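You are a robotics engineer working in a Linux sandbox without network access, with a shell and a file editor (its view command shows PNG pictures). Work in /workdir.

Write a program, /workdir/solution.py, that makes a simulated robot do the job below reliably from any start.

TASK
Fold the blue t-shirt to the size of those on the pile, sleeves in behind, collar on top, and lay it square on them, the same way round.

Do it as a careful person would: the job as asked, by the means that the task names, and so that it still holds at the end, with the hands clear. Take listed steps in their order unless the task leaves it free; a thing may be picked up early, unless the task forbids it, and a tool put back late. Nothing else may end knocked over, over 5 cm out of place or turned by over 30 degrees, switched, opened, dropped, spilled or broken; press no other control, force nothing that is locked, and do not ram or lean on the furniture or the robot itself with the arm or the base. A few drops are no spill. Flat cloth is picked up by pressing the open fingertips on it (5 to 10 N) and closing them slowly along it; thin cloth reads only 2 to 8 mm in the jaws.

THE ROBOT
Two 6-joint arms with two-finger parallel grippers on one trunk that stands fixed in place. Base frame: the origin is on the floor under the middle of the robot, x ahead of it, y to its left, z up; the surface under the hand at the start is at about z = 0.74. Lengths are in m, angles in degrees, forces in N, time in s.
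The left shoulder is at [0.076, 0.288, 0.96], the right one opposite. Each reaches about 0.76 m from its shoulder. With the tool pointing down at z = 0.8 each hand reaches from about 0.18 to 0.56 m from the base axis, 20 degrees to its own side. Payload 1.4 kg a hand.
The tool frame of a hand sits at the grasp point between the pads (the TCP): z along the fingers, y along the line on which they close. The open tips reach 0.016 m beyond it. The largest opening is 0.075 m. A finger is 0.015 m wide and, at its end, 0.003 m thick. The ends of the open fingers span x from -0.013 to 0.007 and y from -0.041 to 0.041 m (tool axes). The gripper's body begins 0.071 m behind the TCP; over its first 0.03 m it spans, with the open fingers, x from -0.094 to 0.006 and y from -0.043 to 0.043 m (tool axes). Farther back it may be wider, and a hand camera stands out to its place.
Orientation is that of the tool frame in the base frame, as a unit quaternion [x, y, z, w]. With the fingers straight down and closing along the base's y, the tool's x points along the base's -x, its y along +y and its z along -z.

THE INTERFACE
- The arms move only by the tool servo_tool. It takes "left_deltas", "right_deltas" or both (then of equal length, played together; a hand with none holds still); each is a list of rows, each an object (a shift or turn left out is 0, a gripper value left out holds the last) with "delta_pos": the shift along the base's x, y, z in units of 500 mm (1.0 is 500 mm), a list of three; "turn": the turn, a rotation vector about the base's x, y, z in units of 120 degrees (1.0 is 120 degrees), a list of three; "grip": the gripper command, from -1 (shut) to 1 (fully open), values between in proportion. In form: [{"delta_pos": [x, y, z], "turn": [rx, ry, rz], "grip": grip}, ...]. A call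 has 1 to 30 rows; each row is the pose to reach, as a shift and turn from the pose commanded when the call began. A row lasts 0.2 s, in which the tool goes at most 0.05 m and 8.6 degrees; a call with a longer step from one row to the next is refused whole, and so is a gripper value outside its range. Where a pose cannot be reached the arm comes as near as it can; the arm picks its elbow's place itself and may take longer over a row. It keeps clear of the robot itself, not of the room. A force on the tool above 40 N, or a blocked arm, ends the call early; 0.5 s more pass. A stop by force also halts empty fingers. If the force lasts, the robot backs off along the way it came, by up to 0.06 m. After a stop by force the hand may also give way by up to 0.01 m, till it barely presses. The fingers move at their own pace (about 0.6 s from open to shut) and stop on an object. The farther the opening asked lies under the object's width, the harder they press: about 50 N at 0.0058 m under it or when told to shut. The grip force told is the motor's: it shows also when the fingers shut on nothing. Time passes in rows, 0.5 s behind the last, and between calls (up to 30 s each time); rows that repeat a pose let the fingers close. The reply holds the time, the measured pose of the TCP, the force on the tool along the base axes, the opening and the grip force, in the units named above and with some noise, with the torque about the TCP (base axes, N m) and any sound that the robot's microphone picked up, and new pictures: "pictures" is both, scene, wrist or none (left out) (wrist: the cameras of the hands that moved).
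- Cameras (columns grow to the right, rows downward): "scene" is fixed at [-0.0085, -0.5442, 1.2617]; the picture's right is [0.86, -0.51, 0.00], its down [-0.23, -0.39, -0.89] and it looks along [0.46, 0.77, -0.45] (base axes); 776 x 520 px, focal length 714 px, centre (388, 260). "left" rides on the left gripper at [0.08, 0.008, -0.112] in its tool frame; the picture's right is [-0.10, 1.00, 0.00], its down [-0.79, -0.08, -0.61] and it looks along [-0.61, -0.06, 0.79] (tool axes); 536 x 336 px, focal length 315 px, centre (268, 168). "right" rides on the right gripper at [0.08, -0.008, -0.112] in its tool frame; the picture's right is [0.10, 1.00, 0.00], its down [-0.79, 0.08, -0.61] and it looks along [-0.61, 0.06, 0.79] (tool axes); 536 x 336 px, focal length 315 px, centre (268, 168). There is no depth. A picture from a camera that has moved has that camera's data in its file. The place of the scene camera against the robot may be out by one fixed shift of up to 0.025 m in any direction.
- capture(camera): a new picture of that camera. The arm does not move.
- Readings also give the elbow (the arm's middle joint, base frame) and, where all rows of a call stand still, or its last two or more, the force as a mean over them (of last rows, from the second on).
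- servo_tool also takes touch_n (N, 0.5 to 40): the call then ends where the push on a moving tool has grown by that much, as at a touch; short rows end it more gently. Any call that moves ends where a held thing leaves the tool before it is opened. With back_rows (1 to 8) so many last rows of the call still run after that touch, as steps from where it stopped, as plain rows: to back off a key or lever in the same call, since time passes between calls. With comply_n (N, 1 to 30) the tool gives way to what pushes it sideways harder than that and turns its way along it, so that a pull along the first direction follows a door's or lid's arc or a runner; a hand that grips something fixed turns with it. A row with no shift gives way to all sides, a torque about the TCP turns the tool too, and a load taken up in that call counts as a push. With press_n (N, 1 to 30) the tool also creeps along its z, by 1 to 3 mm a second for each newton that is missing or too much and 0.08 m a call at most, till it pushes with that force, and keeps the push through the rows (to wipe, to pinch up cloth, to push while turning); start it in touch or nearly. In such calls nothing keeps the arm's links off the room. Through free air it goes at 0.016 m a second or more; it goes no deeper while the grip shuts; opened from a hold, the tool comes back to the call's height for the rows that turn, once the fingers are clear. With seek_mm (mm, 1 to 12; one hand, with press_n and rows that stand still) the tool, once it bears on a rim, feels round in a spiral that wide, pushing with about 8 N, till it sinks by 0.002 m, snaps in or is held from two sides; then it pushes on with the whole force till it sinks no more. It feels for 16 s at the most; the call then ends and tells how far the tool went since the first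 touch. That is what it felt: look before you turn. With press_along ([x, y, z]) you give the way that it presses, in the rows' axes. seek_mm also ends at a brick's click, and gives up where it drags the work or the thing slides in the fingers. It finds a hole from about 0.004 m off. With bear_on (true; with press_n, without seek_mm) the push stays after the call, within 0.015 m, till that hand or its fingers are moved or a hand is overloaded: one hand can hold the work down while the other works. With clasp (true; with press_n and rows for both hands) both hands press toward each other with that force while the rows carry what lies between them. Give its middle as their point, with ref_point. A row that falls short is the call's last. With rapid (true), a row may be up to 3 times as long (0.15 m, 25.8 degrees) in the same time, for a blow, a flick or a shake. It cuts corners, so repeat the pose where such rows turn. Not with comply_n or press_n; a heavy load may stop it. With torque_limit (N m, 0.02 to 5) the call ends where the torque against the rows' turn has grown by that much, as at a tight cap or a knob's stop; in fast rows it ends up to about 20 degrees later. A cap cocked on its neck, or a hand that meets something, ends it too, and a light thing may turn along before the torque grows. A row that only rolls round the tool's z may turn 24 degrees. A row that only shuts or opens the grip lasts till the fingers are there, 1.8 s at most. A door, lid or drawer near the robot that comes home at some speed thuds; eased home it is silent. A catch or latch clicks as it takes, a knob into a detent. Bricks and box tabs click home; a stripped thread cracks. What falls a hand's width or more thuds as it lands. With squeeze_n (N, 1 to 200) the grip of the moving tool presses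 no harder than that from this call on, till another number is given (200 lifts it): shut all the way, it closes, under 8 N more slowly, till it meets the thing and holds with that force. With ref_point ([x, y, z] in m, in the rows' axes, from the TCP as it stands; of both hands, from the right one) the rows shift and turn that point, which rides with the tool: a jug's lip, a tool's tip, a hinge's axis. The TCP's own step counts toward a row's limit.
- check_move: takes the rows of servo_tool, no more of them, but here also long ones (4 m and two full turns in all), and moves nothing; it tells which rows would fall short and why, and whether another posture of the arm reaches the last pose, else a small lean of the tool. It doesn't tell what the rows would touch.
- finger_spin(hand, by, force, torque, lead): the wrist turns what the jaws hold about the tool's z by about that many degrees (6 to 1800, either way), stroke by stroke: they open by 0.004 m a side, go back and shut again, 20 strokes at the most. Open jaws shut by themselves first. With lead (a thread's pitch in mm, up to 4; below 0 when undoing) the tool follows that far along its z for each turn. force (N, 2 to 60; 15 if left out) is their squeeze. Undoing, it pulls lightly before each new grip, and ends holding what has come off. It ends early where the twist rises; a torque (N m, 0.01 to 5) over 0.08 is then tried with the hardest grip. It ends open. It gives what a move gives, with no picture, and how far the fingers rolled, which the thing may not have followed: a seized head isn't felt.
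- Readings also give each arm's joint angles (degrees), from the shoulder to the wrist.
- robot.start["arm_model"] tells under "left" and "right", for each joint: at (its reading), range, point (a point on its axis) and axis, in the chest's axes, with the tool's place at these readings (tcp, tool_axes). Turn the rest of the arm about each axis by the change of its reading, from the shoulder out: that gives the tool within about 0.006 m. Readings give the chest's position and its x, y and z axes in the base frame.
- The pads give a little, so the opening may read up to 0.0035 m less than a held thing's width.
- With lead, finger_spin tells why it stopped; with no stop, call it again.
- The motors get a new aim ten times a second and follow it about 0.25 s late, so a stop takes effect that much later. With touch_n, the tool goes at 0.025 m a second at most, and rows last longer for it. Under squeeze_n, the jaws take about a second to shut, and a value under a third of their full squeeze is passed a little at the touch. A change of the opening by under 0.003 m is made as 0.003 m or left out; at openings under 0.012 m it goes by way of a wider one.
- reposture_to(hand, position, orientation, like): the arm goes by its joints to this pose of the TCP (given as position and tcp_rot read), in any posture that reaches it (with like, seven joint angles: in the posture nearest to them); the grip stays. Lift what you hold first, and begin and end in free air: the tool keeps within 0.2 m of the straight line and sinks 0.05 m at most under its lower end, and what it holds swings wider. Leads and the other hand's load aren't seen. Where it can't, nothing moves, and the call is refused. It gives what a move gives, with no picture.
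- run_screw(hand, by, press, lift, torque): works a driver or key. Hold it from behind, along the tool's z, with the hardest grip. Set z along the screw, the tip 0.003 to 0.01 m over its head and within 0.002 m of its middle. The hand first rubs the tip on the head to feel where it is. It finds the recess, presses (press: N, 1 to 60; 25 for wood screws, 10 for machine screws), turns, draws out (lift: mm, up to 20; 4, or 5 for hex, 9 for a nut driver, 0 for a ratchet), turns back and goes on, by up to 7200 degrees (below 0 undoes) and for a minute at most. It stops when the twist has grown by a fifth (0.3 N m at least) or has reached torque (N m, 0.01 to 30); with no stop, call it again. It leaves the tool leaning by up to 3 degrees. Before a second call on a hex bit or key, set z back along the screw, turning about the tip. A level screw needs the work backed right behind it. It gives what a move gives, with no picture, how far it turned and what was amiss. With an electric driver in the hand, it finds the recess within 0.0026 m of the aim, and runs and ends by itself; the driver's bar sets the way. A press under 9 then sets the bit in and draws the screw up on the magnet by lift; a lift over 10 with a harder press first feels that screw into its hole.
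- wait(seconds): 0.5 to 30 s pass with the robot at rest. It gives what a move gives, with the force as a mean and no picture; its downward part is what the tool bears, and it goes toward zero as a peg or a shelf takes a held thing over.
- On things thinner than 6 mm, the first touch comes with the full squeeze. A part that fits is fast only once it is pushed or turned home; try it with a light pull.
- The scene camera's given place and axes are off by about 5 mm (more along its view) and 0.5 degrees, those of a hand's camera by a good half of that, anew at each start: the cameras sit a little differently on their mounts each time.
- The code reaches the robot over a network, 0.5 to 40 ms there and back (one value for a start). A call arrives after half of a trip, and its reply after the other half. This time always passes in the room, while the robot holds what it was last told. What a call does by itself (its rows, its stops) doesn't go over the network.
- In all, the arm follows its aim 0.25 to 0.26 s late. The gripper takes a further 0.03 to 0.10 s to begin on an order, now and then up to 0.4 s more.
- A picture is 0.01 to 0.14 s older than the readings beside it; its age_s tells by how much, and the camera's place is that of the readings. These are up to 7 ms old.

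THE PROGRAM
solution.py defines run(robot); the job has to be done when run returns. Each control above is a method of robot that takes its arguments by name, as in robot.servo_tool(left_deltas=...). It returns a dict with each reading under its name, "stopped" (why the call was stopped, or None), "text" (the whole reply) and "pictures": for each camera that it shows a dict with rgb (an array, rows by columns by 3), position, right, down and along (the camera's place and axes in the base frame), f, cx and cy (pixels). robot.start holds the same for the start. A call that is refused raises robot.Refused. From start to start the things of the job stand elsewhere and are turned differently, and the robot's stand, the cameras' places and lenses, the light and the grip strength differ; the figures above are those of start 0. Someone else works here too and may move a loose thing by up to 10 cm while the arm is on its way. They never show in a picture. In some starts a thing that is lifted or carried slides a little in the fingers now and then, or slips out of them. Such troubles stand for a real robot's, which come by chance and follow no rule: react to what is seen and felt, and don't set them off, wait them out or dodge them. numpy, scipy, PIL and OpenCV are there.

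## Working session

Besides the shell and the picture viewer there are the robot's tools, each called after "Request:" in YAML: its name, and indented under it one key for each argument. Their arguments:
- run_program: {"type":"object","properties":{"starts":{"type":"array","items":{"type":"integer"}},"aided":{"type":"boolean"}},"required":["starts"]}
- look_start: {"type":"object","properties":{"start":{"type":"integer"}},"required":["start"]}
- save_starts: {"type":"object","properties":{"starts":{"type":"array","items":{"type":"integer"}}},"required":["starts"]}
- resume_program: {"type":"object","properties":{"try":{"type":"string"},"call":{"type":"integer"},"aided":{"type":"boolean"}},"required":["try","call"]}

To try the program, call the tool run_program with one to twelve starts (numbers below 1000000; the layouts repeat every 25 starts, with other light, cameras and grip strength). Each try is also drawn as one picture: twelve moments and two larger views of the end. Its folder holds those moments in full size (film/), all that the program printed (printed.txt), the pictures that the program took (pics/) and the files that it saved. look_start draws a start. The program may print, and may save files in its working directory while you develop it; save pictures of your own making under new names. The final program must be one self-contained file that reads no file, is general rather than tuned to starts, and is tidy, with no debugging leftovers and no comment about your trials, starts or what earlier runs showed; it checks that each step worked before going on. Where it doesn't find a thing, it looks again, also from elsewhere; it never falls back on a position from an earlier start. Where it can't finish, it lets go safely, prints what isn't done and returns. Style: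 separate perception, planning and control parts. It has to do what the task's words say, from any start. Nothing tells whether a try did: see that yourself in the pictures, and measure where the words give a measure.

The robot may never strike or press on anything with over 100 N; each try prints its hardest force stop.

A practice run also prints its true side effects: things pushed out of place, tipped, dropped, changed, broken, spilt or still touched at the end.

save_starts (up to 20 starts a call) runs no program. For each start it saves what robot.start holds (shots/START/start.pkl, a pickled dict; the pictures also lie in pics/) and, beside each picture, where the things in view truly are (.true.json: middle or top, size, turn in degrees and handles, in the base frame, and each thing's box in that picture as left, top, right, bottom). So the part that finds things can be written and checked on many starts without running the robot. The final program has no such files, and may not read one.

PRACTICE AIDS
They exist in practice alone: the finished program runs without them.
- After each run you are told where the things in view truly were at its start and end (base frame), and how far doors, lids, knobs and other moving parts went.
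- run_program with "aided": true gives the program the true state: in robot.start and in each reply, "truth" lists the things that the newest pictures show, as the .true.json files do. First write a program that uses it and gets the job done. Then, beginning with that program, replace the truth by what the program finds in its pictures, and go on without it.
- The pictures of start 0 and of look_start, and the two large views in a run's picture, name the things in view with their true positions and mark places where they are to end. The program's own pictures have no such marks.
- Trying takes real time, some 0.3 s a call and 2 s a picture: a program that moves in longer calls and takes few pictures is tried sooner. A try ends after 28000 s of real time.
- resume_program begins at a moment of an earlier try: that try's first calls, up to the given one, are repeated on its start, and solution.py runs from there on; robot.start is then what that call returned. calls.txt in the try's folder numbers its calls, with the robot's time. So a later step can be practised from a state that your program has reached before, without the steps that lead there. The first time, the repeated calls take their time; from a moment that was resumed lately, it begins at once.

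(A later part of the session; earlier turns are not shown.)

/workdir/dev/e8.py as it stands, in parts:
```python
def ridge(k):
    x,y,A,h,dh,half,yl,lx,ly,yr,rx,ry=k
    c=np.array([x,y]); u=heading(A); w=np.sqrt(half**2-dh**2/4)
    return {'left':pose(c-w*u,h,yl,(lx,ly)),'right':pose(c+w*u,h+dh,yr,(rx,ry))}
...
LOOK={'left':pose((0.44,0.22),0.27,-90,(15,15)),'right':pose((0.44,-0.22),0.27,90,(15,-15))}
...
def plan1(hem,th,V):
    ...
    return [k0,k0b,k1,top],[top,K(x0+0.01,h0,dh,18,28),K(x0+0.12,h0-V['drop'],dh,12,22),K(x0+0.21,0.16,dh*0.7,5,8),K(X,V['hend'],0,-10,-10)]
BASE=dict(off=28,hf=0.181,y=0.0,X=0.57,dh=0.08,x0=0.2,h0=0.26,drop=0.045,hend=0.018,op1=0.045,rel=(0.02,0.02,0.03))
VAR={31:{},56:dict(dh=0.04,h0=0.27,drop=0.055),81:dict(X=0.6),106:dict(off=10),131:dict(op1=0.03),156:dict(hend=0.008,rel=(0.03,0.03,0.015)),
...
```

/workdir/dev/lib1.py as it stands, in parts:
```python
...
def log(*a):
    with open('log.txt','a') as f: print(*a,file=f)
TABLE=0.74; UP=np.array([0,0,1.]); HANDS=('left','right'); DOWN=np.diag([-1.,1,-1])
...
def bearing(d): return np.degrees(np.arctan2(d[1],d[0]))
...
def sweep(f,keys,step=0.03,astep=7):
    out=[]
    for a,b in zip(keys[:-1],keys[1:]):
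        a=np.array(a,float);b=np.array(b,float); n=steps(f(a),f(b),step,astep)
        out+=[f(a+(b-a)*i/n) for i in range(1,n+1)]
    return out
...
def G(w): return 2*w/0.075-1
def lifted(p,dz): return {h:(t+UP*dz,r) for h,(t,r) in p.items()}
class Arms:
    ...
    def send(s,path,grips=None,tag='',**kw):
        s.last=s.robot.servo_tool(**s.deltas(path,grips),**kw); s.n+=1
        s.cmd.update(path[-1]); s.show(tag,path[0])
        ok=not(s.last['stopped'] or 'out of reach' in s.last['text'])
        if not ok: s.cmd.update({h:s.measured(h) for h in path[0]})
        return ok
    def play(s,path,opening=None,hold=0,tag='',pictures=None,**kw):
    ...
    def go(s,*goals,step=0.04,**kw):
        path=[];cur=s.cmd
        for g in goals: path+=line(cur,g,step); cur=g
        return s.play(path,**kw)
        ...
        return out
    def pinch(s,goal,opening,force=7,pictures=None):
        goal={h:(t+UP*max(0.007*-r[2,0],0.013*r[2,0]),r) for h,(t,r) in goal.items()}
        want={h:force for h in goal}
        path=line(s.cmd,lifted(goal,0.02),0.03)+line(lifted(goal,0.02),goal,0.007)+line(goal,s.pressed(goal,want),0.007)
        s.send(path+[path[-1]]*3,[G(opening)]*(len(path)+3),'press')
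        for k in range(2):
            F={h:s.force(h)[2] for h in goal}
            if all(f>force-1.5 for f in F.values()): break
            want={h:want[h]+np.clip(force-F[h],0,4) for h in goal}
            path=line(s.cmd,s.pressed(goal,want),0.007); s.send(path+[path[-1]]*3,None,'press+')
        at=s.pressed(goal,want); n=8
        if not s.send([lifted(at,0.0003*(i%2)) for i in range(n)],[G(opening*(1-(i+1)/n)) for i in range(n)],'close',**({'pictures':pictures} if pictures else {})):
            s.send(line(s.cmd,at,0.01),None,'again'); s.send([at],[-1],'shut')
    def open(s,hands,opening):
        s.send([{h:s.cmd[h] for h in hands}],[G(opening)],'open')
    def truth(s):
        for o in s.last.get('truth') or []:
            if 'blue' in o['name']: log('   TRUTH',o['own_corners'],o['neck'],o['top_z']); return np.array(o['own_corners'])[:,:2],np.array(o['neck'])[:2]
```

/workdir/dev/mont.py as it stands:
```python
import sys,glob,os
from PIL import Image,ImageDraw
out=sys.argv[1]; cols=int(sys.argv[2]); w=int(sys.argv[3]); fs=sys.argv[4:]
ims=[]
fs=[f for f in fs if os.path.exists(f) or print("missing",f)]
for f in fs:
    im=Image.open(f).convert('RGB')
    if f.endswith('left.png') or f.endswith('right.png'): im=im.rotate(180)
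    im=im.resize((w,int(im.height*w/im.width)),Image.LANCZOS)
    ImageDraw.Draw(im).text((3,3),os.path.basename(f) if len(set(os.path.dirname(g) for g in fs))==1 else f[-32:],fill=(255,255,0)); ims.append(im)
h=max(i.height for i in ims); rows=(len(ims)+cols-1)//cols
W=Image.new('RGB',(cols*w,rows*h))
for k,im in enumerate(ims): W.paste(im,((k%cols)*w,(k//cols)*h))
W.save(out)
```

View /workdir/v/a.png

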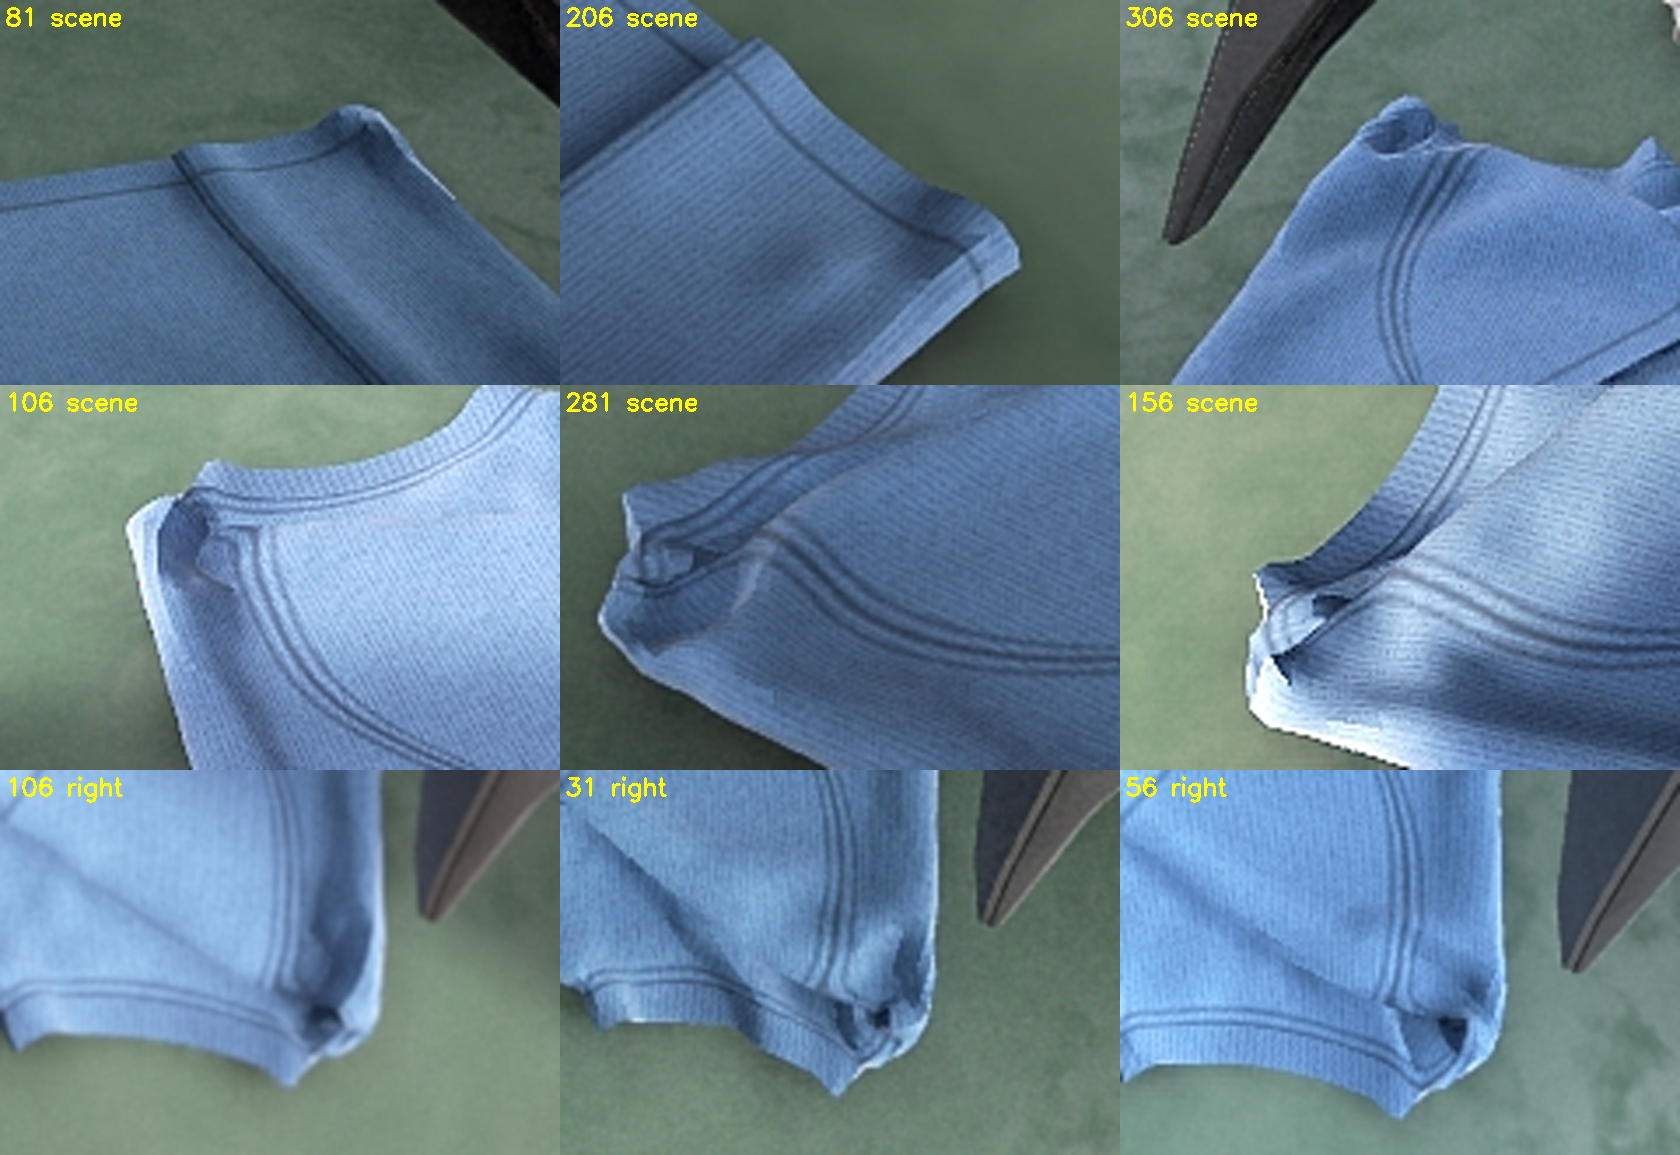

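```bash
cd /workdir; python - <<'E'
s=open('dev/lib1.py').read()
s=s.replace("def pinch(s,goal,opening,force=7,pictures=None):","def pinch(s,goal,opening,force=7,pictures=None,**kw):")
s=s.replace("'close',**({'pictures':pictures} if pictures else {})):","'close',**({'pictures':pictures} if pictures else {}),**kw):")
open('dev/lib1.py','w').write(s)
e=open('dev/e8.py').read()
a=e.index("BASE=dict"); 
new='''BASE=dict(off=20,hf=0.181,y=0.0,X=0.57,dh=0.04,x0=0.2,h0=0.27,drop=0.055,hend=0.018,op1=0.045,ropen=0.02,after=[(0.02,0.048)],sq=None,iron=None)
VAR={31:dict(sq=8),56:dict(hend=0.012,after=[(0.055,0.012)]),81:dict(hend=0.008,after=[(0.055,0.007)]),106:dict(hend=0.022,after=[(0.02,0.018),(0.035,0.006),(0.06,0.006)]),
131:dict(hend=0.07,X=0.56,ropen=0.06,after=[(0.05,0.08)]),156:dict(op1=0.037),181:dict(iron=0.0),206:dict(iron=-0.01),231:dict(hf=0.188),256:dict(sq=8,hend=0.012,after=[(0.055,0.012)]),
281:dict(hend=0.04,ropen=0.012,after=[(0.03,0.025),(0.06,0.012)]),306:dict(op1=0.06,hend=0.012,after=[(0.065,0.012)])}
def run(robot):
    st=int(os.getcwd().split('start')[-1].split('_')[0])
    V={**BASE,**VAR.get(st,{})}; log('VAR',VAR.get(st))
    r=Arms(robot); c,neck=r.truth(); hem=(c[0]+c[1])/2; th=bearing(neck-hem)
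    ka,kb=plan1(hem,th,V)
    g=ridge(ka[0])
    r.go({'right':lifted(g,0.15)['right']},opening=V['op1'],tag='above'); r.go(lifted(g,0.04),opening=V['op1'],tag='above')
    r.pinch(g,V['op1'],**({'squeeze_n':V['sq']} if V['sq'] else {}))
    if not r.play(sweep(ridge,ka),hold=1,tag='hang'): return
    if not r.play(sweep(ridge,kb,0.03),hold=1,tag='lay',pictures='wrist'): return
    r.send([{h:r.cmd[h] for h in HANDS}],[G(V['ropen'])],'open',pictures='wrist')
    now={h:r.cmd[h] for h in HANDS}
    at=lambda dx,z:{h:(np.array([t[0]+dx,t[1],TABLE+z]),R) for h,(t,R) in now.items()}
    outs=[at(*a) for a in V['after']]
    r.go(*outs,step=0.012,tag='after'); r.go(lifted(outs[-1],0.05),tag='away')
    if V['iron'] is not None:
        r.go(at(V['iron'],0.05),opening=0.0,hold=2); r.go(at(V['iron'],-0.003),step=0.008,hold=4,tag='iron'); r.go(at(V['iron'],0.08))
    r.go(LOOK,opening=0.075,hold=1,pictures='both',tag='look1'); c,neck=r.truth()
'''
open('dev/e9.py','w').write(e[:a]+new)
E
cat dev/lib1.py dev/e9.py > solution.py; python -c "import solution"
```

```text
(no output)
```

Request:
run_program:
  starts: [31,56,81,106,131,156,181,206,231,256,281,306]
  aided: true

```text
start 31: the program ran to its end; ended at 35 s after 12 calls; force stops 0; side effects: none; picture: runs/015_start31/film.png
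truly, at the start (base frame, m): blue t-shirt middle [0.478, 0.039, 0.742], its own corners (two of the hem, then the upper outer ends) [[0.271, 0.236, 0.742], [0.226, -0.094, 0.742], [0.557, -0.226, 0.743], [0.626, 0.274, 0.743]], the middle of its top edge [0.679, 0.012, 0.742], 100% lying open; red oak leaf middle [0.332, 0.47, 0.753], turned -90.0 degrees; leaf rest middle [0.375, 0.47, 0.746], turned -90.0 degrees; yellow beech leaf middle [0.417, 0.47, 0.753], turned -90.0 degrees; folded pink t-shirt middle [0.377, -0.385, 0.771], turned -89.0 degrees; green salal leaf middle [0.247, 0.47, 0.753], turned -90.0 degrees; folded cream t-shirt middle [0.387, -0.381, 0.75], turned -91.0 degrees; press lid middle [0.502, 0.47, 0.758], turned -90.0 degrees
truly, at the end (base frame, m): blue t-shirt middle [0.466, -0.014, 0.744], its own corners (two of the hem, then the upper outer ends) [[0.356, 0.222, 0.742], [0.502, 0.207, 0.753], [0.423, -0.135, 0.747], [0.255, -0.113, 0.741]], the middle of its top edge [0.489, -0.213, 0.742], 74% lying open; folded pink t-shirt middle [0.377, -0.385, 0.771], turned -89.0 degrees; folded cream t-shirt middle [0.387, -0.381, 0.75], turned -91.0 degrees; leaf rest middle [0.375, 0.47, 0.746], turned -90.0 degrees; red oak leaf middle [0.332, 0.47, 0.753], turned -90.0 degrees; green salal leaf middle [0.247, 0.47, 0.753], turned -90.0 degrees

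start 56: the program ran to its end; ended at 40 s after 10 calls; force stops 0; side effects: none; picture: runs/015_start56/film.png
truly, at the start (base frame, m): blue t-shirt middle [0.478, 0.039, 0.742], its own corners (two of the hem, then the upper outer ends) [[0.271, 0.236, 0.742], [0.226, -0.094, 0.742], [0.557, -0.226, 0.743], [0.626, 0.274, 0.743]], the middle of its top edge [0.679, 0.012, 0.742], 100% lying open; folded pink t-shirt middle [0.377, -0.385, 0.771], turned -89.0 degrees; folded cream t-shirt middle [0.387, -0.381, 0.75], turned -91.0 degrees; red oak leaf middle [0.332, 0.47, 0.753], turned -90.0 degrees; yellow beech leaf middle [0.417, 0.47, 0.753], turned -90.0 degrees; leaf rest middle [0.375, 0.47, 0.746], turned -90.0 degrees; green salal leaf middle [0.247, 0.47, 0.753], turned -90.0 degrees; press lid middle [0.502, 0.47, 0.758], turned -90.0 degrees
truly, at the end (base frame, m): blue t-shirt middle [0.469, -0.015, 0.745], its own corners (two of the hem, then the upper outer ends) [[0.362, 0.224, 0.742], [0.515, 0.207, 0.758], [0.425, -0.134, 0.748], [0.257, -0.116, 0.746]], the middle of its top edge [0.491, -0.214, 0.742], 75% lying open; folded pink t-shirt middle [0.377, -0.385, 0.771], turned -89.0 degrees; folded cream t-shirt middle [0.387, -0.381, 0.75], turned -91.0 degrees; leaf rest middle [0.375, 0.47, 0.746], turned -90.0 degrees; red oak leaf middle [0.332, 0.47, 0.753], turned -90.0 degrees; green salal leaf middle [0.247, 0.47, 0.753], turned -90.0 degrees

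start 81: the program ran to its end; ended at 36 s after 10 calls; force stops 0; side effects: none; picture: runs/015_start81/film.png
truly, at the start (base frame, m): blue t-shirt middle [0.478, 0.039, 0.742], its own corners (two of the hem, then the upper outer ends) [[0.271, 0.236, 0.742], [0.226, -0.094, 0.742], [0.557, -0.226, 0.743], [0.626, 0.274, 0.743]], the middle of its top edge [0.679, 0.012, 0.742], 100% lying open; red oak leaf middle [0.332, 0.47, 0.753], turned -90.0 degrees; yellow beech leaf middle [0.417, 0.47, 0.753], turned -90.0 degrees; leaf rest middle [0.375, 0.47, 0.746], turned -90.0 degrees; green salal leaf middle [0.247, 0.47, 0.753], turned -90.0 degrees; press lid middle [0.502, 0.47, 0.758], turned -90.0 degrees; folded pink t-shirt middle [0.377, -0.385, 0.771], turned -89.0 degrees; folded cream t-shirt middle [0.387, -0.381, 0.75], turned -91.0 degrees
truly, at the end (base frame, m): blue t-shirt middle [0.474, -0.01, 0.745], its own corners (two of the hem, then the upper outer ends) [[0.37, 0.231, 0.742], [0.532, 0.21, 0.758], [0.428, -0.13, 0.748], [0.258, -0.107, 0.745]], the middle of its top edge [0.491, -0.21, 0.742], 76% lying open; folded pink t-shirt middle [0.377, -0.385, 0.771], turned -89.0 degrees; folded cream t-shirt middle [0.387, -0.381, 0.75], turned -91.0 degrees; yellow beech leaf middle [0.417, 0.47, 0.753], turned -90.0 degrees; press lid middle [0.502, 0.47, 0.758], turned -90.0 degrees; leaf rest middle [0.375, 0.47, 0.746], turned -90.0 degrees; red oak leaf middle [0.332, 0.47, 0.753], turned -90.0 degrees; green salal leaf middle [0.247, 0.47, 0.753], turned -90.0 degrees

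start 106: the program ran to its end; ended at 46 s after 10 calls; force stops 0; side effects: none; picture: runs/015_start106/film.png
truly, at the start (base frame, m): blue t-shirt middle [0.478, 0.039, 0.742], its own corners (two of the hem, then the upper outer ends) [[0.271, 0.236, 0.742], [0.226, -0.094, 0.742], [0.557, -0.226, 0.743], [0.626, 0.274, 0.743]], the middle of its top edge [0.679, 0.012, 0.742], 100% lying open; folded pink t-shirt middle [0.377, -0.385, 0.771], turned -89.0 degrees; folded cream t-shirt middle [0.387, -0.381, 0.75], turned -91.0 degrees; red oak leaf middle [0.332, 0.47, 0.753], turned -90.0 degrees; leaf rest middle [0.375, 0.47, 0.746], turned -90.0 degrees; yellow beech leaf middle [0.417, 0.47, 0.753], turned -90.0 degrees; press lid middle [0.502, 0.47, 0.758], turned -90.0 degrees
truly, at the end (base frame, m): blue t-shirt middle [0.471, -0.016, 0.744], its own corners (two of the hem, then the upper outer ends) [[0.35, 0.219, 0.742], [0.512, 0.209, 0.758], [0.434, -0.138, 0.747], [0.258, -0.122, 0.741]], the middle of its top edge [0.499, -0.212, 0.742], 76% lying open; folded pink t-shirt middle [0.377, -0.385, 0.771], turned -89.0 degrees; folded cream t-shirt middle [0.387, -0.381, 0.75], turned -91.0 degrees

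start 131: the program ran to its end; ended at 47 s after 10 calls; force stops 0; side effects: none; picture: runs/015_start131/film.png
truly, at the start (base frame, m): blue t-shirt middle [0.478, 0.039, 0.742], its own corners (two of the hem, then the upper outer ends) [[0.271, 0.236, 0.742], [0.226, -0.094, 0.742], [0.558, -0.226, 0.743], [0.626, 0.274, 0.743]], the middle of its top edge [0.679, 0.012, 0.742], 100% lying open; folded pink t-shirt middle [0.377, -0.385, 0.771], turned -89.0 degrees; folded cream t-shirt middle [0.387, -0.38, 0.75], turned -91.0 degrees; red oak leaf middle [0.332, 0.47, 0.753], turned -90.0 degrees; leaf rest middle [0.374, 0.47, 0.746], turned -90.0 degrees; yellow beech leaf middle [0.417, 0.47, 0.753], turned -90.0 degrees
truly, at the end (base frame, m): blue t-shirt middle [0.485, -0.013, 0.745], its own corners (two of the hem, then the upper outer ends) [[0.372, 0.221, 0.742], [0.513, 0.206, 0.753], [0.444, -0.131, 0.75], [0.279, -0.114, 0.743]], the middle of its top edge [0.511, -0.211, 0.742], 74% lying open; folded pink t-shirt middle [0.377, -0.385, 0.771], turned -89.0 degrees; folded cream t-shirt middle [0.387, -0.38, 0.75], turned -91.0 degrees

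start 156: the program ran to its end; ended at 40 s after 10 calls; force stops 0; side effects: none; picture: runs/015_start156/film.png
truly, at the start (base frame, m): blue t-shirt middle [0.478, 0.039, 0.742], its own corners (two of the hem, then the upper outer ends) [[0.271, 0.236, 0.742], [0.226, -0.094, 0.742], [0.557, -0.226, 0.743], [0.626, 0.274, 0.743]], the middle of its top edge [0.679, 0.012, 0.742], 100% lying open; folded pink t-shirt middle [0.377, -0.385, 0.771], turned -89.0 degrees; folded cream t-shirt middle [0.387, -0.381, 0.75], turned -91.0 degrees; red oak leaf middle [0.332, 0.47, 0.753], turned -90.0 degrees; green salal leaf middle [0.247, 0.47, 0.753], turned -90.0 degrees; leaf rest middle [0.375, 0.47, 0.746], turned -90.0 degrees; yellow beech leaf middle [0.417, 0.47, 0.753], turned -90.0 degrees; press lid middle [0.502, 0.47, 0.758], turned -90.0 degrees
truly, at the end (base frame, m): blue t-shirt middle [0.465, -0.017, 0.745], its own corners (two of the hem, then the upper outer ends) [[0.351, 0.219, 0.742], [0.501, 0.205, 0.755], [0.423, -0.134, 0.748], [0.253, -0.122, 0.743]], the middle of its top edge [0.49, -0.214, 0.742], 74% lying open; folded pink t-shirt middle [0.377, -0.385, 0.771], turned -89.0 degrees; folded cream t-shirt middle [0.387, -0.381, 0.75], turned -91.0 degrees; leaf rest middle [0.375, 0.47, 0.746], turned -90.0 degrees; red oak leaf middle [0.332, 0.47, 0.753], turned -90.0 degrees; green salal leaf middle [0.247, 0.47, 0.753], turned -90.0 degrees

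start 181: the program ran to its end; ended at 45 s after 13 calls; force stops 0; side effects: none; picture: runs/015_start181/film.png
truly, at the start (base frame, m): blue t-shirt middle [0.478, 0.039, 0.742], its own corners (two of the hem, then the upper outer ends) [[0.271, 0.236, 0.742], [0.226, -0.094, 0.742], [0.557, -0.226, 0.743], [0.626, 0.274, 0.743]], the middle of its top edge [0.679, 0.012, 0.742], 100% lying open; folded pink t-shirt middle [0.377, -0.385, 0.771], turned -89.0 degrees; folded cream t-shirt middle [0.387, -0.381, 0.75], turned -91.0 degrees; red oak leaf middle [0.332, 0.47, 0.753], turned -90.0 degrees; green salal leaf middle [0.247, 0.47, 0.753], turned -90.0 degrees; leaf rest middle [0.375, 0.47, 0.746], turned -90.0 degrees; yellow beech leaf middle [0.417, 0.47, 0.753], turned -90.0 degrees; press lid middle [0.502, 0.47, 0.758], turned -90.0 degrees
truly, at the end (base frame, m): blue t-shirt middle [0.472, -0.014, 0.744], its own corners (two of the hem, then the upper outer ends) [[0.361, 0.223, 0.742], [0.506, 0.206, 0.752], [0.43, -0.133, 0.748], [0.26, -0.116, 0.742]], the middle of its top edge [0.495, -0.213, 0.742], 75% lying open; folded pink t-shirt middle [0.377, -0.385, 0.771], turned -89.0 degrees; folded cream t-shirt middle [0.387, -0.381, 0.75], turned -91.0 degrees; leaf rest middle [0.375, 0.47, 0.746], turned -90.0 degrees; red oak leaf middle [0.332, 0.47, 0.753], turned -90.0 degrees; green salal leaf middle [0.247, 0.47, 0.753], turned -90.0 degrees

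start 206: the program ran to its end; ended at 37 s after 13 calls; force stops 0; side effects: none; picture: runs/015_start206/film.png
truly, at the start (base frame, m): blue t-shirt middle [0.478, 0.039, 0.742], its own corners (two of the hem, then the upper outer ends) [[0.271, 0.236, 0.742], [0.226, -0.094, 0.742], [0.557, -0.226, 0.743], [0.626, 0.274, 0.743]], the middle of its top edge [0.679, 0.012, 0.742], 100% lying open; red oak leaf middle [0.332, 0.47, 0.753], turned -90.0 degrees; folded pink t-shirt middle [0.377, -0.385, 0.771], turned -89.0 degrees; leaf rest middle [0.375, 0.47, 0.746], turned -90.0 degrees; yellow beech leaf middle [0.417, 0.47, 0.753], turned -90.0 degrees; folded cream t-shirt middle [0.387, -0.381, 0.75], turned -91.0 degrees; green salal leaf middle [0.247, 0.47, 0.753], turned -90.0 degrees; press lid middle [0.502, 0.47, 0.758], turned -90.0 degrees
truly, at the end (base frame, m): blue t-shirt middle [0.448, -0.031, 0.746], its own corners (two of the hem, then the upper outer ends) [[0.349, 0.152, 0.763], [0.498, 0.192, 0.745], [0.422, -0.135, 0.747], [0.26, -0.129, 0.741]], the middle of its top edge [0.499, -0.216, 0.742], 74% lying open; folded pink t-shirt middle [0.377, -0.385, 0.771], turned -89.0 degrees; folded cream t-shirt middle [0.387, -0.381, 0.75], turned -91.0 degrees; yellow beech leaf middle [0.417, 0.47, 0.753], turned -90.0 degrees; press lid middle [0.502, 0.47, 0.758], turned -90.0 degrees; leaf rest middle [0.375, 0.47, 0.746], turned -90.0 degrees; red oak leaf middle [0.332, 0.47, 0.753], turned -90.0 degrees; green salal leaf middle [0.247, 0.47, 0.753], turned -90.0 degrees

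start 231: the program ran to its end; ended at 41 s after 10 calls; force stops 0; side effects: none; picture: runs/015_start231/film.png
truly, at the start (base frame, m): blue t-shirt middle [0.478, 0.039, 0.742], its own corners (two of the hem, then the upper outer ends) [[0.271, 0.236, 0.742], [0.226, -0.094, 0.742], [0.557, -0.226, 0.743], [0.626, 0.274, 0.743]], the middle of its top edge [0.679, 0.012, 0.742], 100% lying open; folded pink t-shirt middle [0.377, -0.385, 0.771], turned -89.0 degrees; folded cream t-shirt middle [0.387, -0.381, 0.75], turned -91.0 degrees; red oak leaf middle [0.332, 0.47, 0.753], turned -90.0 degrees; green salal leaf middle [0.247, 0.47, 0.753], turned -90.0 degrees; leaf rest middle [0.375, 0.47, 0.746], turned -90.0 degrees; yellow beech leaf middle [0.417, 0.47, 0.753], turned -90.0 degrees; press lid middle [0.502, 0.47, 0.758], turned -90.0 degrees
truly, at the end (base frame, m): blue t-shirt middle [0.474, -0.018, 0.745], its own corners (two of the hem, then the upper outer ends) [[0.363, 0.219, 0.742], [0.506, 0.201, 0.751], [0.432, -0.136, 0.747], [0.262, -0.118, 0.742]], the middle of its top edge [0.499, -0.215, 0.742], 74% lying open; folded pink t-shirt middle [0.377, -0.385, 0.771], turned -89.0 degrees; folded cream t-shirt middle [0.387, -0.381, 0.75], turned -91.0 degrees; leaf rest middle [0.375, 0.47, 0.746], turned -90.0 degrees; red oak leaf middle [0.332, 0.47, 0.753], turned -90.0 degrees; green salal leaf middle [0.247, 0.47, 0.753], turned -90.0 degrees

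start 256: the program ran to its end; ended at 41 s after 12 calls; force stops 0; side effects: none; picture: runs/015_start256/film.png
truly, at the start (base frame, m): blue t-shirt middle [0.478, 0.039, 0.742], its own corners (two of the hem, then the upper outer ends) [[0.271, 0.236, 0.742], [0.226, -0.094, 0.742], [0.557, -0.226, 0.743], [0.626, 0.274, 0.743]], the middle of its top edge [0.679, 0.012, 0.742], 100% lying open; folded pink t-shirt middle [0.377, -0.385, 0.771], turned -89.0 degrees; folded cream t-shirt middle [0.387, -0.381, 0.75], turned -91.0 degrees; red oak leaf middle [0.332, 0.47, 0.753], turned -90.0 degrees; yellow beech leaf middle [0.417, 0.47, 0.753], turned -90.0 degrees; leaf rest middle [0.375, 0.47, 0.746], turned -90.0 degrees; green salal leaf middle [0.247, 0.47, 0.753], turned -90.0 degrees; press lid middle [0.502, 0.47, 0.758], turned -90.0 degrees
truly, at the end (base frame, m): blue t-shirt middle [0.469, -0.014, 0.744], its own corners (two of the hem, then the upper outer ends) [[0.361, 0.225, 0.742], [0.522, 0.209, 0.758], [0.424, -0.134, 0.748], [0.254, -0.114, 0.743]], the middle of its top edge [0.49, -0.212, 0.742], 75% lying open; folded pink t-shirt middle [0.377, -0.385, 0.771], turned -89.0 degrees; folded cream t-shirt middle [0.387, -0.381, 0.75], turned -91.0 degrees; press lid middle [0.502, 0.47, 0.758], turned -90.0 degrees; leaf rest middle [0.375, 0.47, 0.746], turned -90.0 degrees; red oak leaf middle [0.332, 0.47, 0.753], turned -90.0 degrees; green salal leaf middle [0.247, 0.47, 0.753], turned -90.0 degrees

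start 281: the program ran to its end; ended at 31 s after 10 calls; force stops 0; side effects: none; picture: runs/015_start281/film.png
truly, at the start (base frame, m): blue t-shirt middle [0.478, 0.039, 0.742], its own corners (two of the hem, then the upper outer ends) [[0.271, 0.236, 0.742], [0.226, -0.094, 0.742], [0.557, -0.226, 0.743], [0.626, 0.274, 0.743]], the middle of its top edge [0.679, 0.012, 0.742], 100% lying open; folded pink t-shirt middle [0.377, -0.385, 0.771], turned -89.0 degrees; folded cream t-shirt middle [0.387, -0.381, 0.75], turned -91.0 degrees; leaf rest middle [0.375, 0.47, 0.746], turned -90.0 degrees; yellow beech leaf middle [0.417, 0.47, 0.753], turned -90.0 degrees; press lid middle [0.502, 0.47, 0.758], turned -90.0 degrees
truly, at the end (base frame, m): blue t-shirt middle [0.48, -0.014, 0.745], its own corners (two of the hem, then the upper outer ends) [[0.366, 0.223, 0.742], [0.514, 0.207, 0.754], [0.44, -0.134, 0.748], [0.268, -0.117, 0.741]], the middle of its top edge [0.505, -0.212, 0.742], 76% lying open; folded pink t-shirt middle [0.377, -0.385, 0.771], turned -89.0 degrees; folded cream t-shirt middle [0.387, -0.381, 0.75], turned -91.0 degrees

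start 306: the program ran to its end; ended at 41 s after 10 calls; force stops 0; side effects: none; picture: runs/015_start306/film.png
truly, at the start (base frame, m): blue t-shirt middle [0.478, 0.039, 0.742], its own corners (two of the hem, then the upper outer ends) [[0.271, 0.236, 0.742], [0.226, -0.094, 0.742], [0.558, -0.226, 0.743], [0.626, 0.274, 0.743]], the middle of its top edge [0.679, 0.012, 0.742], 100% lying open; folded pink t-shirt middle [0.377, -0.385, 0.771], turned -89.0 degrees; folded cream t-shirt middle [0.387, -0.38, 0.75], turned -91.0 degrees; red oak leaf middle [0.332, 0.47, 0.753], turned -90.0 degrees; leaf rest middle [0.374, 0.47, 0.746], turned -90.0 degrees; yellow beech leaf middle [0.417, 0.47, 0.753], turned -90.0 degrees; press lid middle [0.502, 0.47, 0.758], turned -90.0 degrees
truly, at the end (base frame, m): blue t-shirt middle [0.485, -0.02, 0.744], its own corners (two of the hem, then the upper outer ends) [[0.361, 0.213, 0.742], [0.524, 0.206, 0.759], [0.457, -0.15, 0.749], [0.28, -0.133, 0.744]], the middle of its top edge [0.519, -0.217, 0.742], 74% lying open; folded pink t-shirt middle [0.377, -0.385, 0.771], turned -89.0 degrees; folded cream t-shirt middle [0.387, -0.38, 0.75], turned -91.0 degrees
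```

```bash
cd /workdir; cat > dev/zoom.py <<'E'
import cv2,glob,numpy as np,sys
run,cam,idx,x0,y0,w,h,sc,cols=sys.argv[1],sys.argv[2],int(sys.argv[3]),*map(int,sys.argv[4:8]),float(sys.argv[8]),int(sys.argv[9])
ims=[]
for s in sys.argv[10:]:
    f=sorted(glob.glob(f'runs/{run}_start{s}/pics/*_{cam}.png'))[idx]
    im=cv2.imread(f)
    if cam!='scene': im=im[::-1,::-1]
    im=cv2.resize(im[y0:y0+h,x0:x0+w],None,fx=sc,fy=sc,interpolation=cv2.INTER_CUBIC); cv2.putText(im,str(s),(5,25),0,0.8,(0,255,255),2); ims.append(im)
ims+=[ims[0]*0]*(-len(ims)%cols)
cv2.imwrite('v/a.png',np.vstack([np.hstack(ims[i:i+cols]) for i in range(0,len(ims),cols)]))
E
python dev/zoom.py 015 left -1 165 160 240 130 2 4 31 56 81 106 131 156 181 206 231 256 281 306; cp v/a.png v/b.png; python dev/zoom.py 015 right -1 130 130 240 140 2 4 31 56 81 106 131 156 181 206 231 256 281 306; python -c "
import cv2,numpy as np
cv2.imwrite('v/a.png',np.vstack([cv2.imread('v/b.png'),cv2.imread('v/a.png')]))"; grep -H TRUTH runs/015_*/log.txt | awk '{print $1,$NF}' | sed -n '2~2p' | tr '\n' ' '; grep -A4 "close\|again\|shut" runs/015_start31/log.txt
```

```text
runs/015_start106/log.txt: 0.758 runs/015_start131/log.txt: 0.761 runs/015_start156/log.txt: 0.766 runs/015_start181/log.txt: 0.759 runs/015_start206/log.txt: 0.767 runs/015_start231/log.txt: 0.762 runs/015_start256/log.txt: 0.76 runs/015_start281/log.txt: 0.763 runs/015_start306/log.txt: 0.761 runs/015_start31/log.txt: 0.762 runs/015_start56/log.txt: 0.762 runs/015_start81/log.txt: 0.76 [close] #4 t=12.6 wall=112
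     l [ 0.268 -0.027  0.745] err [  7. -16.  21.] [-4. -1.  0.] F [ 0.1 -0.2  1.1] gap 0.0051 3.0
     r [ 0.628 -0.061  0.751] err [32. 20. 54.] [ 4. -7.  0.] F [-0.4 -0.5  0.5] gap 0.0043 7.0
     >> stopped in row 7 (left hand): the held thing left the tool; the commanded pose is now the measured one
[again] #5 t=14.6 wall=142
     l [ 0.267 -0.026  0.743] err [  7. -15.  18.] [-3. -1.  0.] F [-1.2  1.1  8.4] gap 0.0051 2.6
     r [ 0.628 -0.062  0.748] err [32. 18. 51.] [ 4. -7.  0.] F [6.7 4.  8.6] gap 0.0049 1.4
[shut] #6 t=15.8 wall=162
     l [ 0.269 -0.026  0.743] err [  8. -15.  18.] [-4. -1.  0.] F [-0.2 -0.   8.9] gap 0.0043 11.4
     r [ 0.628 -0.062  0.747] err [32. 18. 50.] [ 4. -7.  0.] F [-4.4 -1.2 10.3] gap 0.0035 11.1
   ease right [0 0 0 0 0 0 0 0 0 0 0 0 0 0 0 0 0 0 0 2 5 8]
   unwind right [ 0  0  0  0  0  0  0  0  0  0  0  0  0  0  0  0  0  0  1  4  7 10]
```

View /workdir/v/a.png

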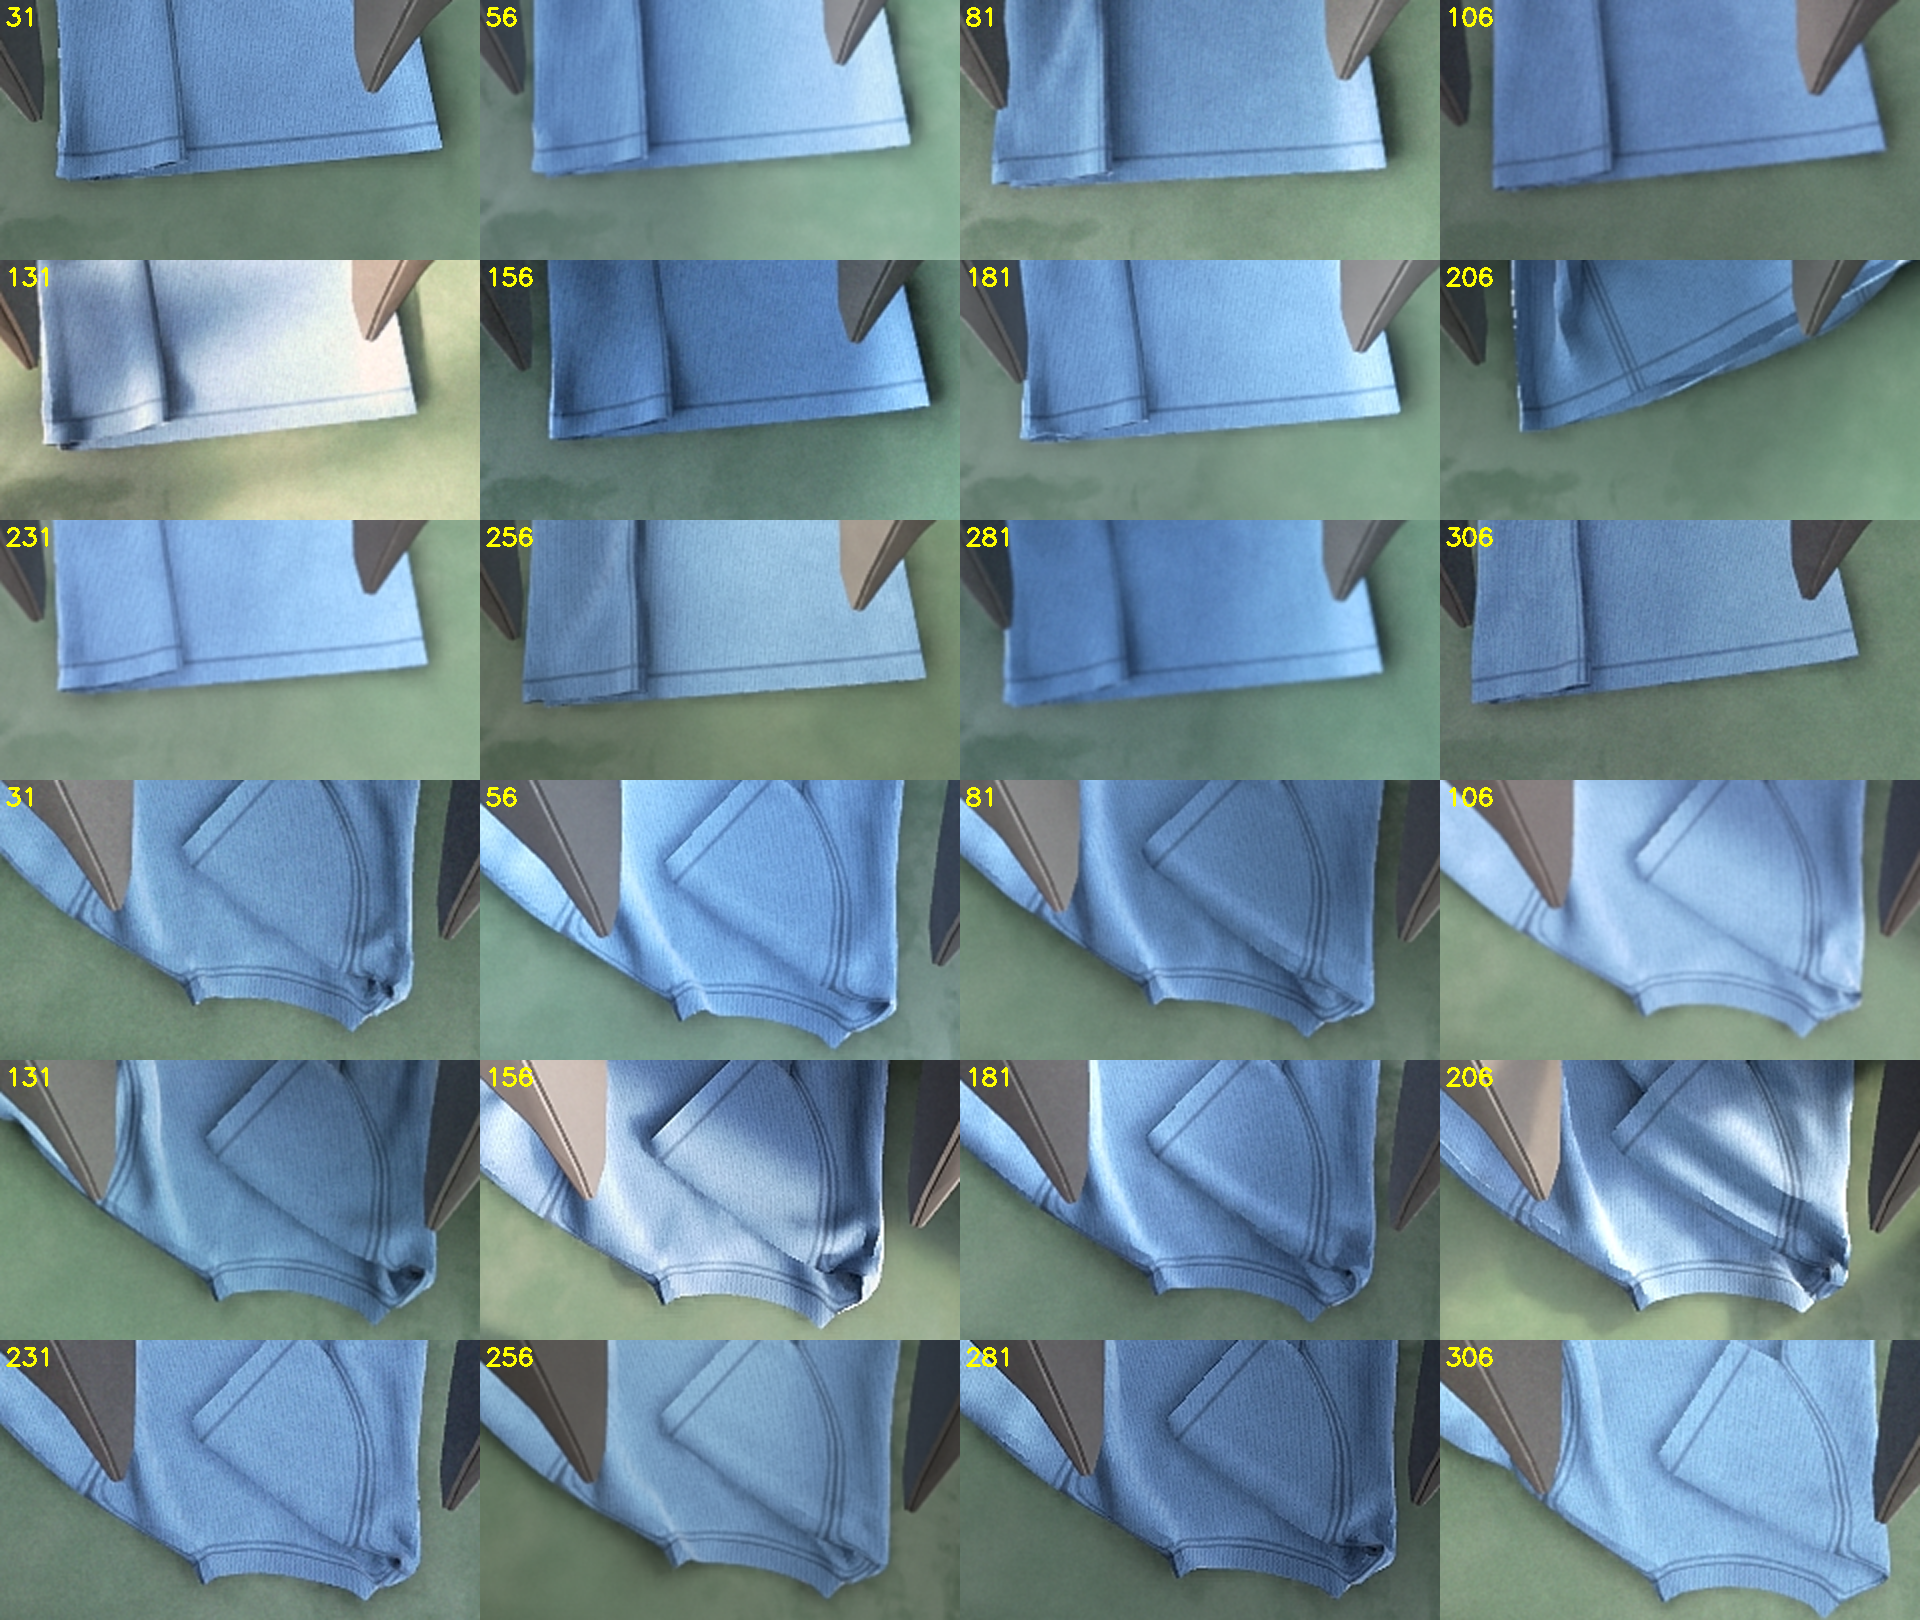

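```bash
cd /workdir; grep -v "ease\|unwind" runs/015_start206/log.txt | sed -n 8,26p; f=$(ls runs/015_start206/pics/*_left.png | sed -n 2,3p); g=$(ls runs/015_start106/pics/*_left.png | sed -n 2,3p); python dev/mont.py v/a.png 4 480 $f $g runs/015_start206/film/0[3-6]*.png
```

```text
[press] #3 t=8.0 wall=38
     l [ 0.267 -0.021  0.744] err [  6. -10.  19.] [-2. -1. -0.] F [-1.3  2.3  8.7] gap 0.0449 0.1
     r [ 0.624 -0.065  0.747] err [28. 15. 51.] [ 3. -6.  0.] F [-2.3 -1.   9.8] gap 0.0449 0.0
[close] #4 t=12.1 wall=103
     l [ 0.267 -0.025  0.743] err [  7. -14.  19.] [-3. -1.  0.] F [ 1.3 -0.5  8.3] gap 0.0019 51.7
     r [ 0.629 -0.063  0.748] err [33. 17. 51.] [ 4. -7.  0.] F [2.5 2.1 9.9] gap 0.0029 33.0
[hang] #5 t=17.4 wall=169
     l [0.201 0.171 1.027] err [ 1. -8. -3.] [-2.  0.  1.] F [ 0.3 -0.6 -1.2] gap 0.0019 51.8
     r [ 0.2   -0.174  1.07 ] err [0. 6. 0.] [1. 0. 0.] F [ 2.1 -0.3 -2.2] gap 0.0027 31.7
[lay] #6 t=21.8 wall=217
     l [0.571 0.177 0.758] err [ 1. -4. -0.] [-0. -0.  0.] F [-7.9  1.6 -1.1] gap 0.002 51.9
     r [ 0.571 -0.176  0.762] err [1. 5. 4.] [ 1. -1.  0.] F [-5.5  0.1  0.5] gap 0.0027 31.7
[open] #7 t=23.7 wall=234
     l [0.572 0.174 0.758] err [ 2. -7. -0.] [-1. -1.  0.] F [ 0.2 -0.2 -0.3] gap 0.02 0.0
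     r [ 0.571 -0.174  0.763] err [1. 7. 5.] [ 1. -1.  0.] F [ 0.4  0.2 -0.1] gap 0.0197 0.0
[after] #8 t=25.0 wall=245
     l [0.588 0.18  0.786] err [-2. -1. -2.] [0. 1. 0.] F [ 6.2 -2.5 -0.2] gap 0.02 0.0
     r [ 0.588 -0.18   0.788] err [-2.  1. -0.] [0. 0. 0.] F [ 1.6  0.3 -1.1] gap 0.0197 0.0
[away] #9 t=26.0 wall=246
```

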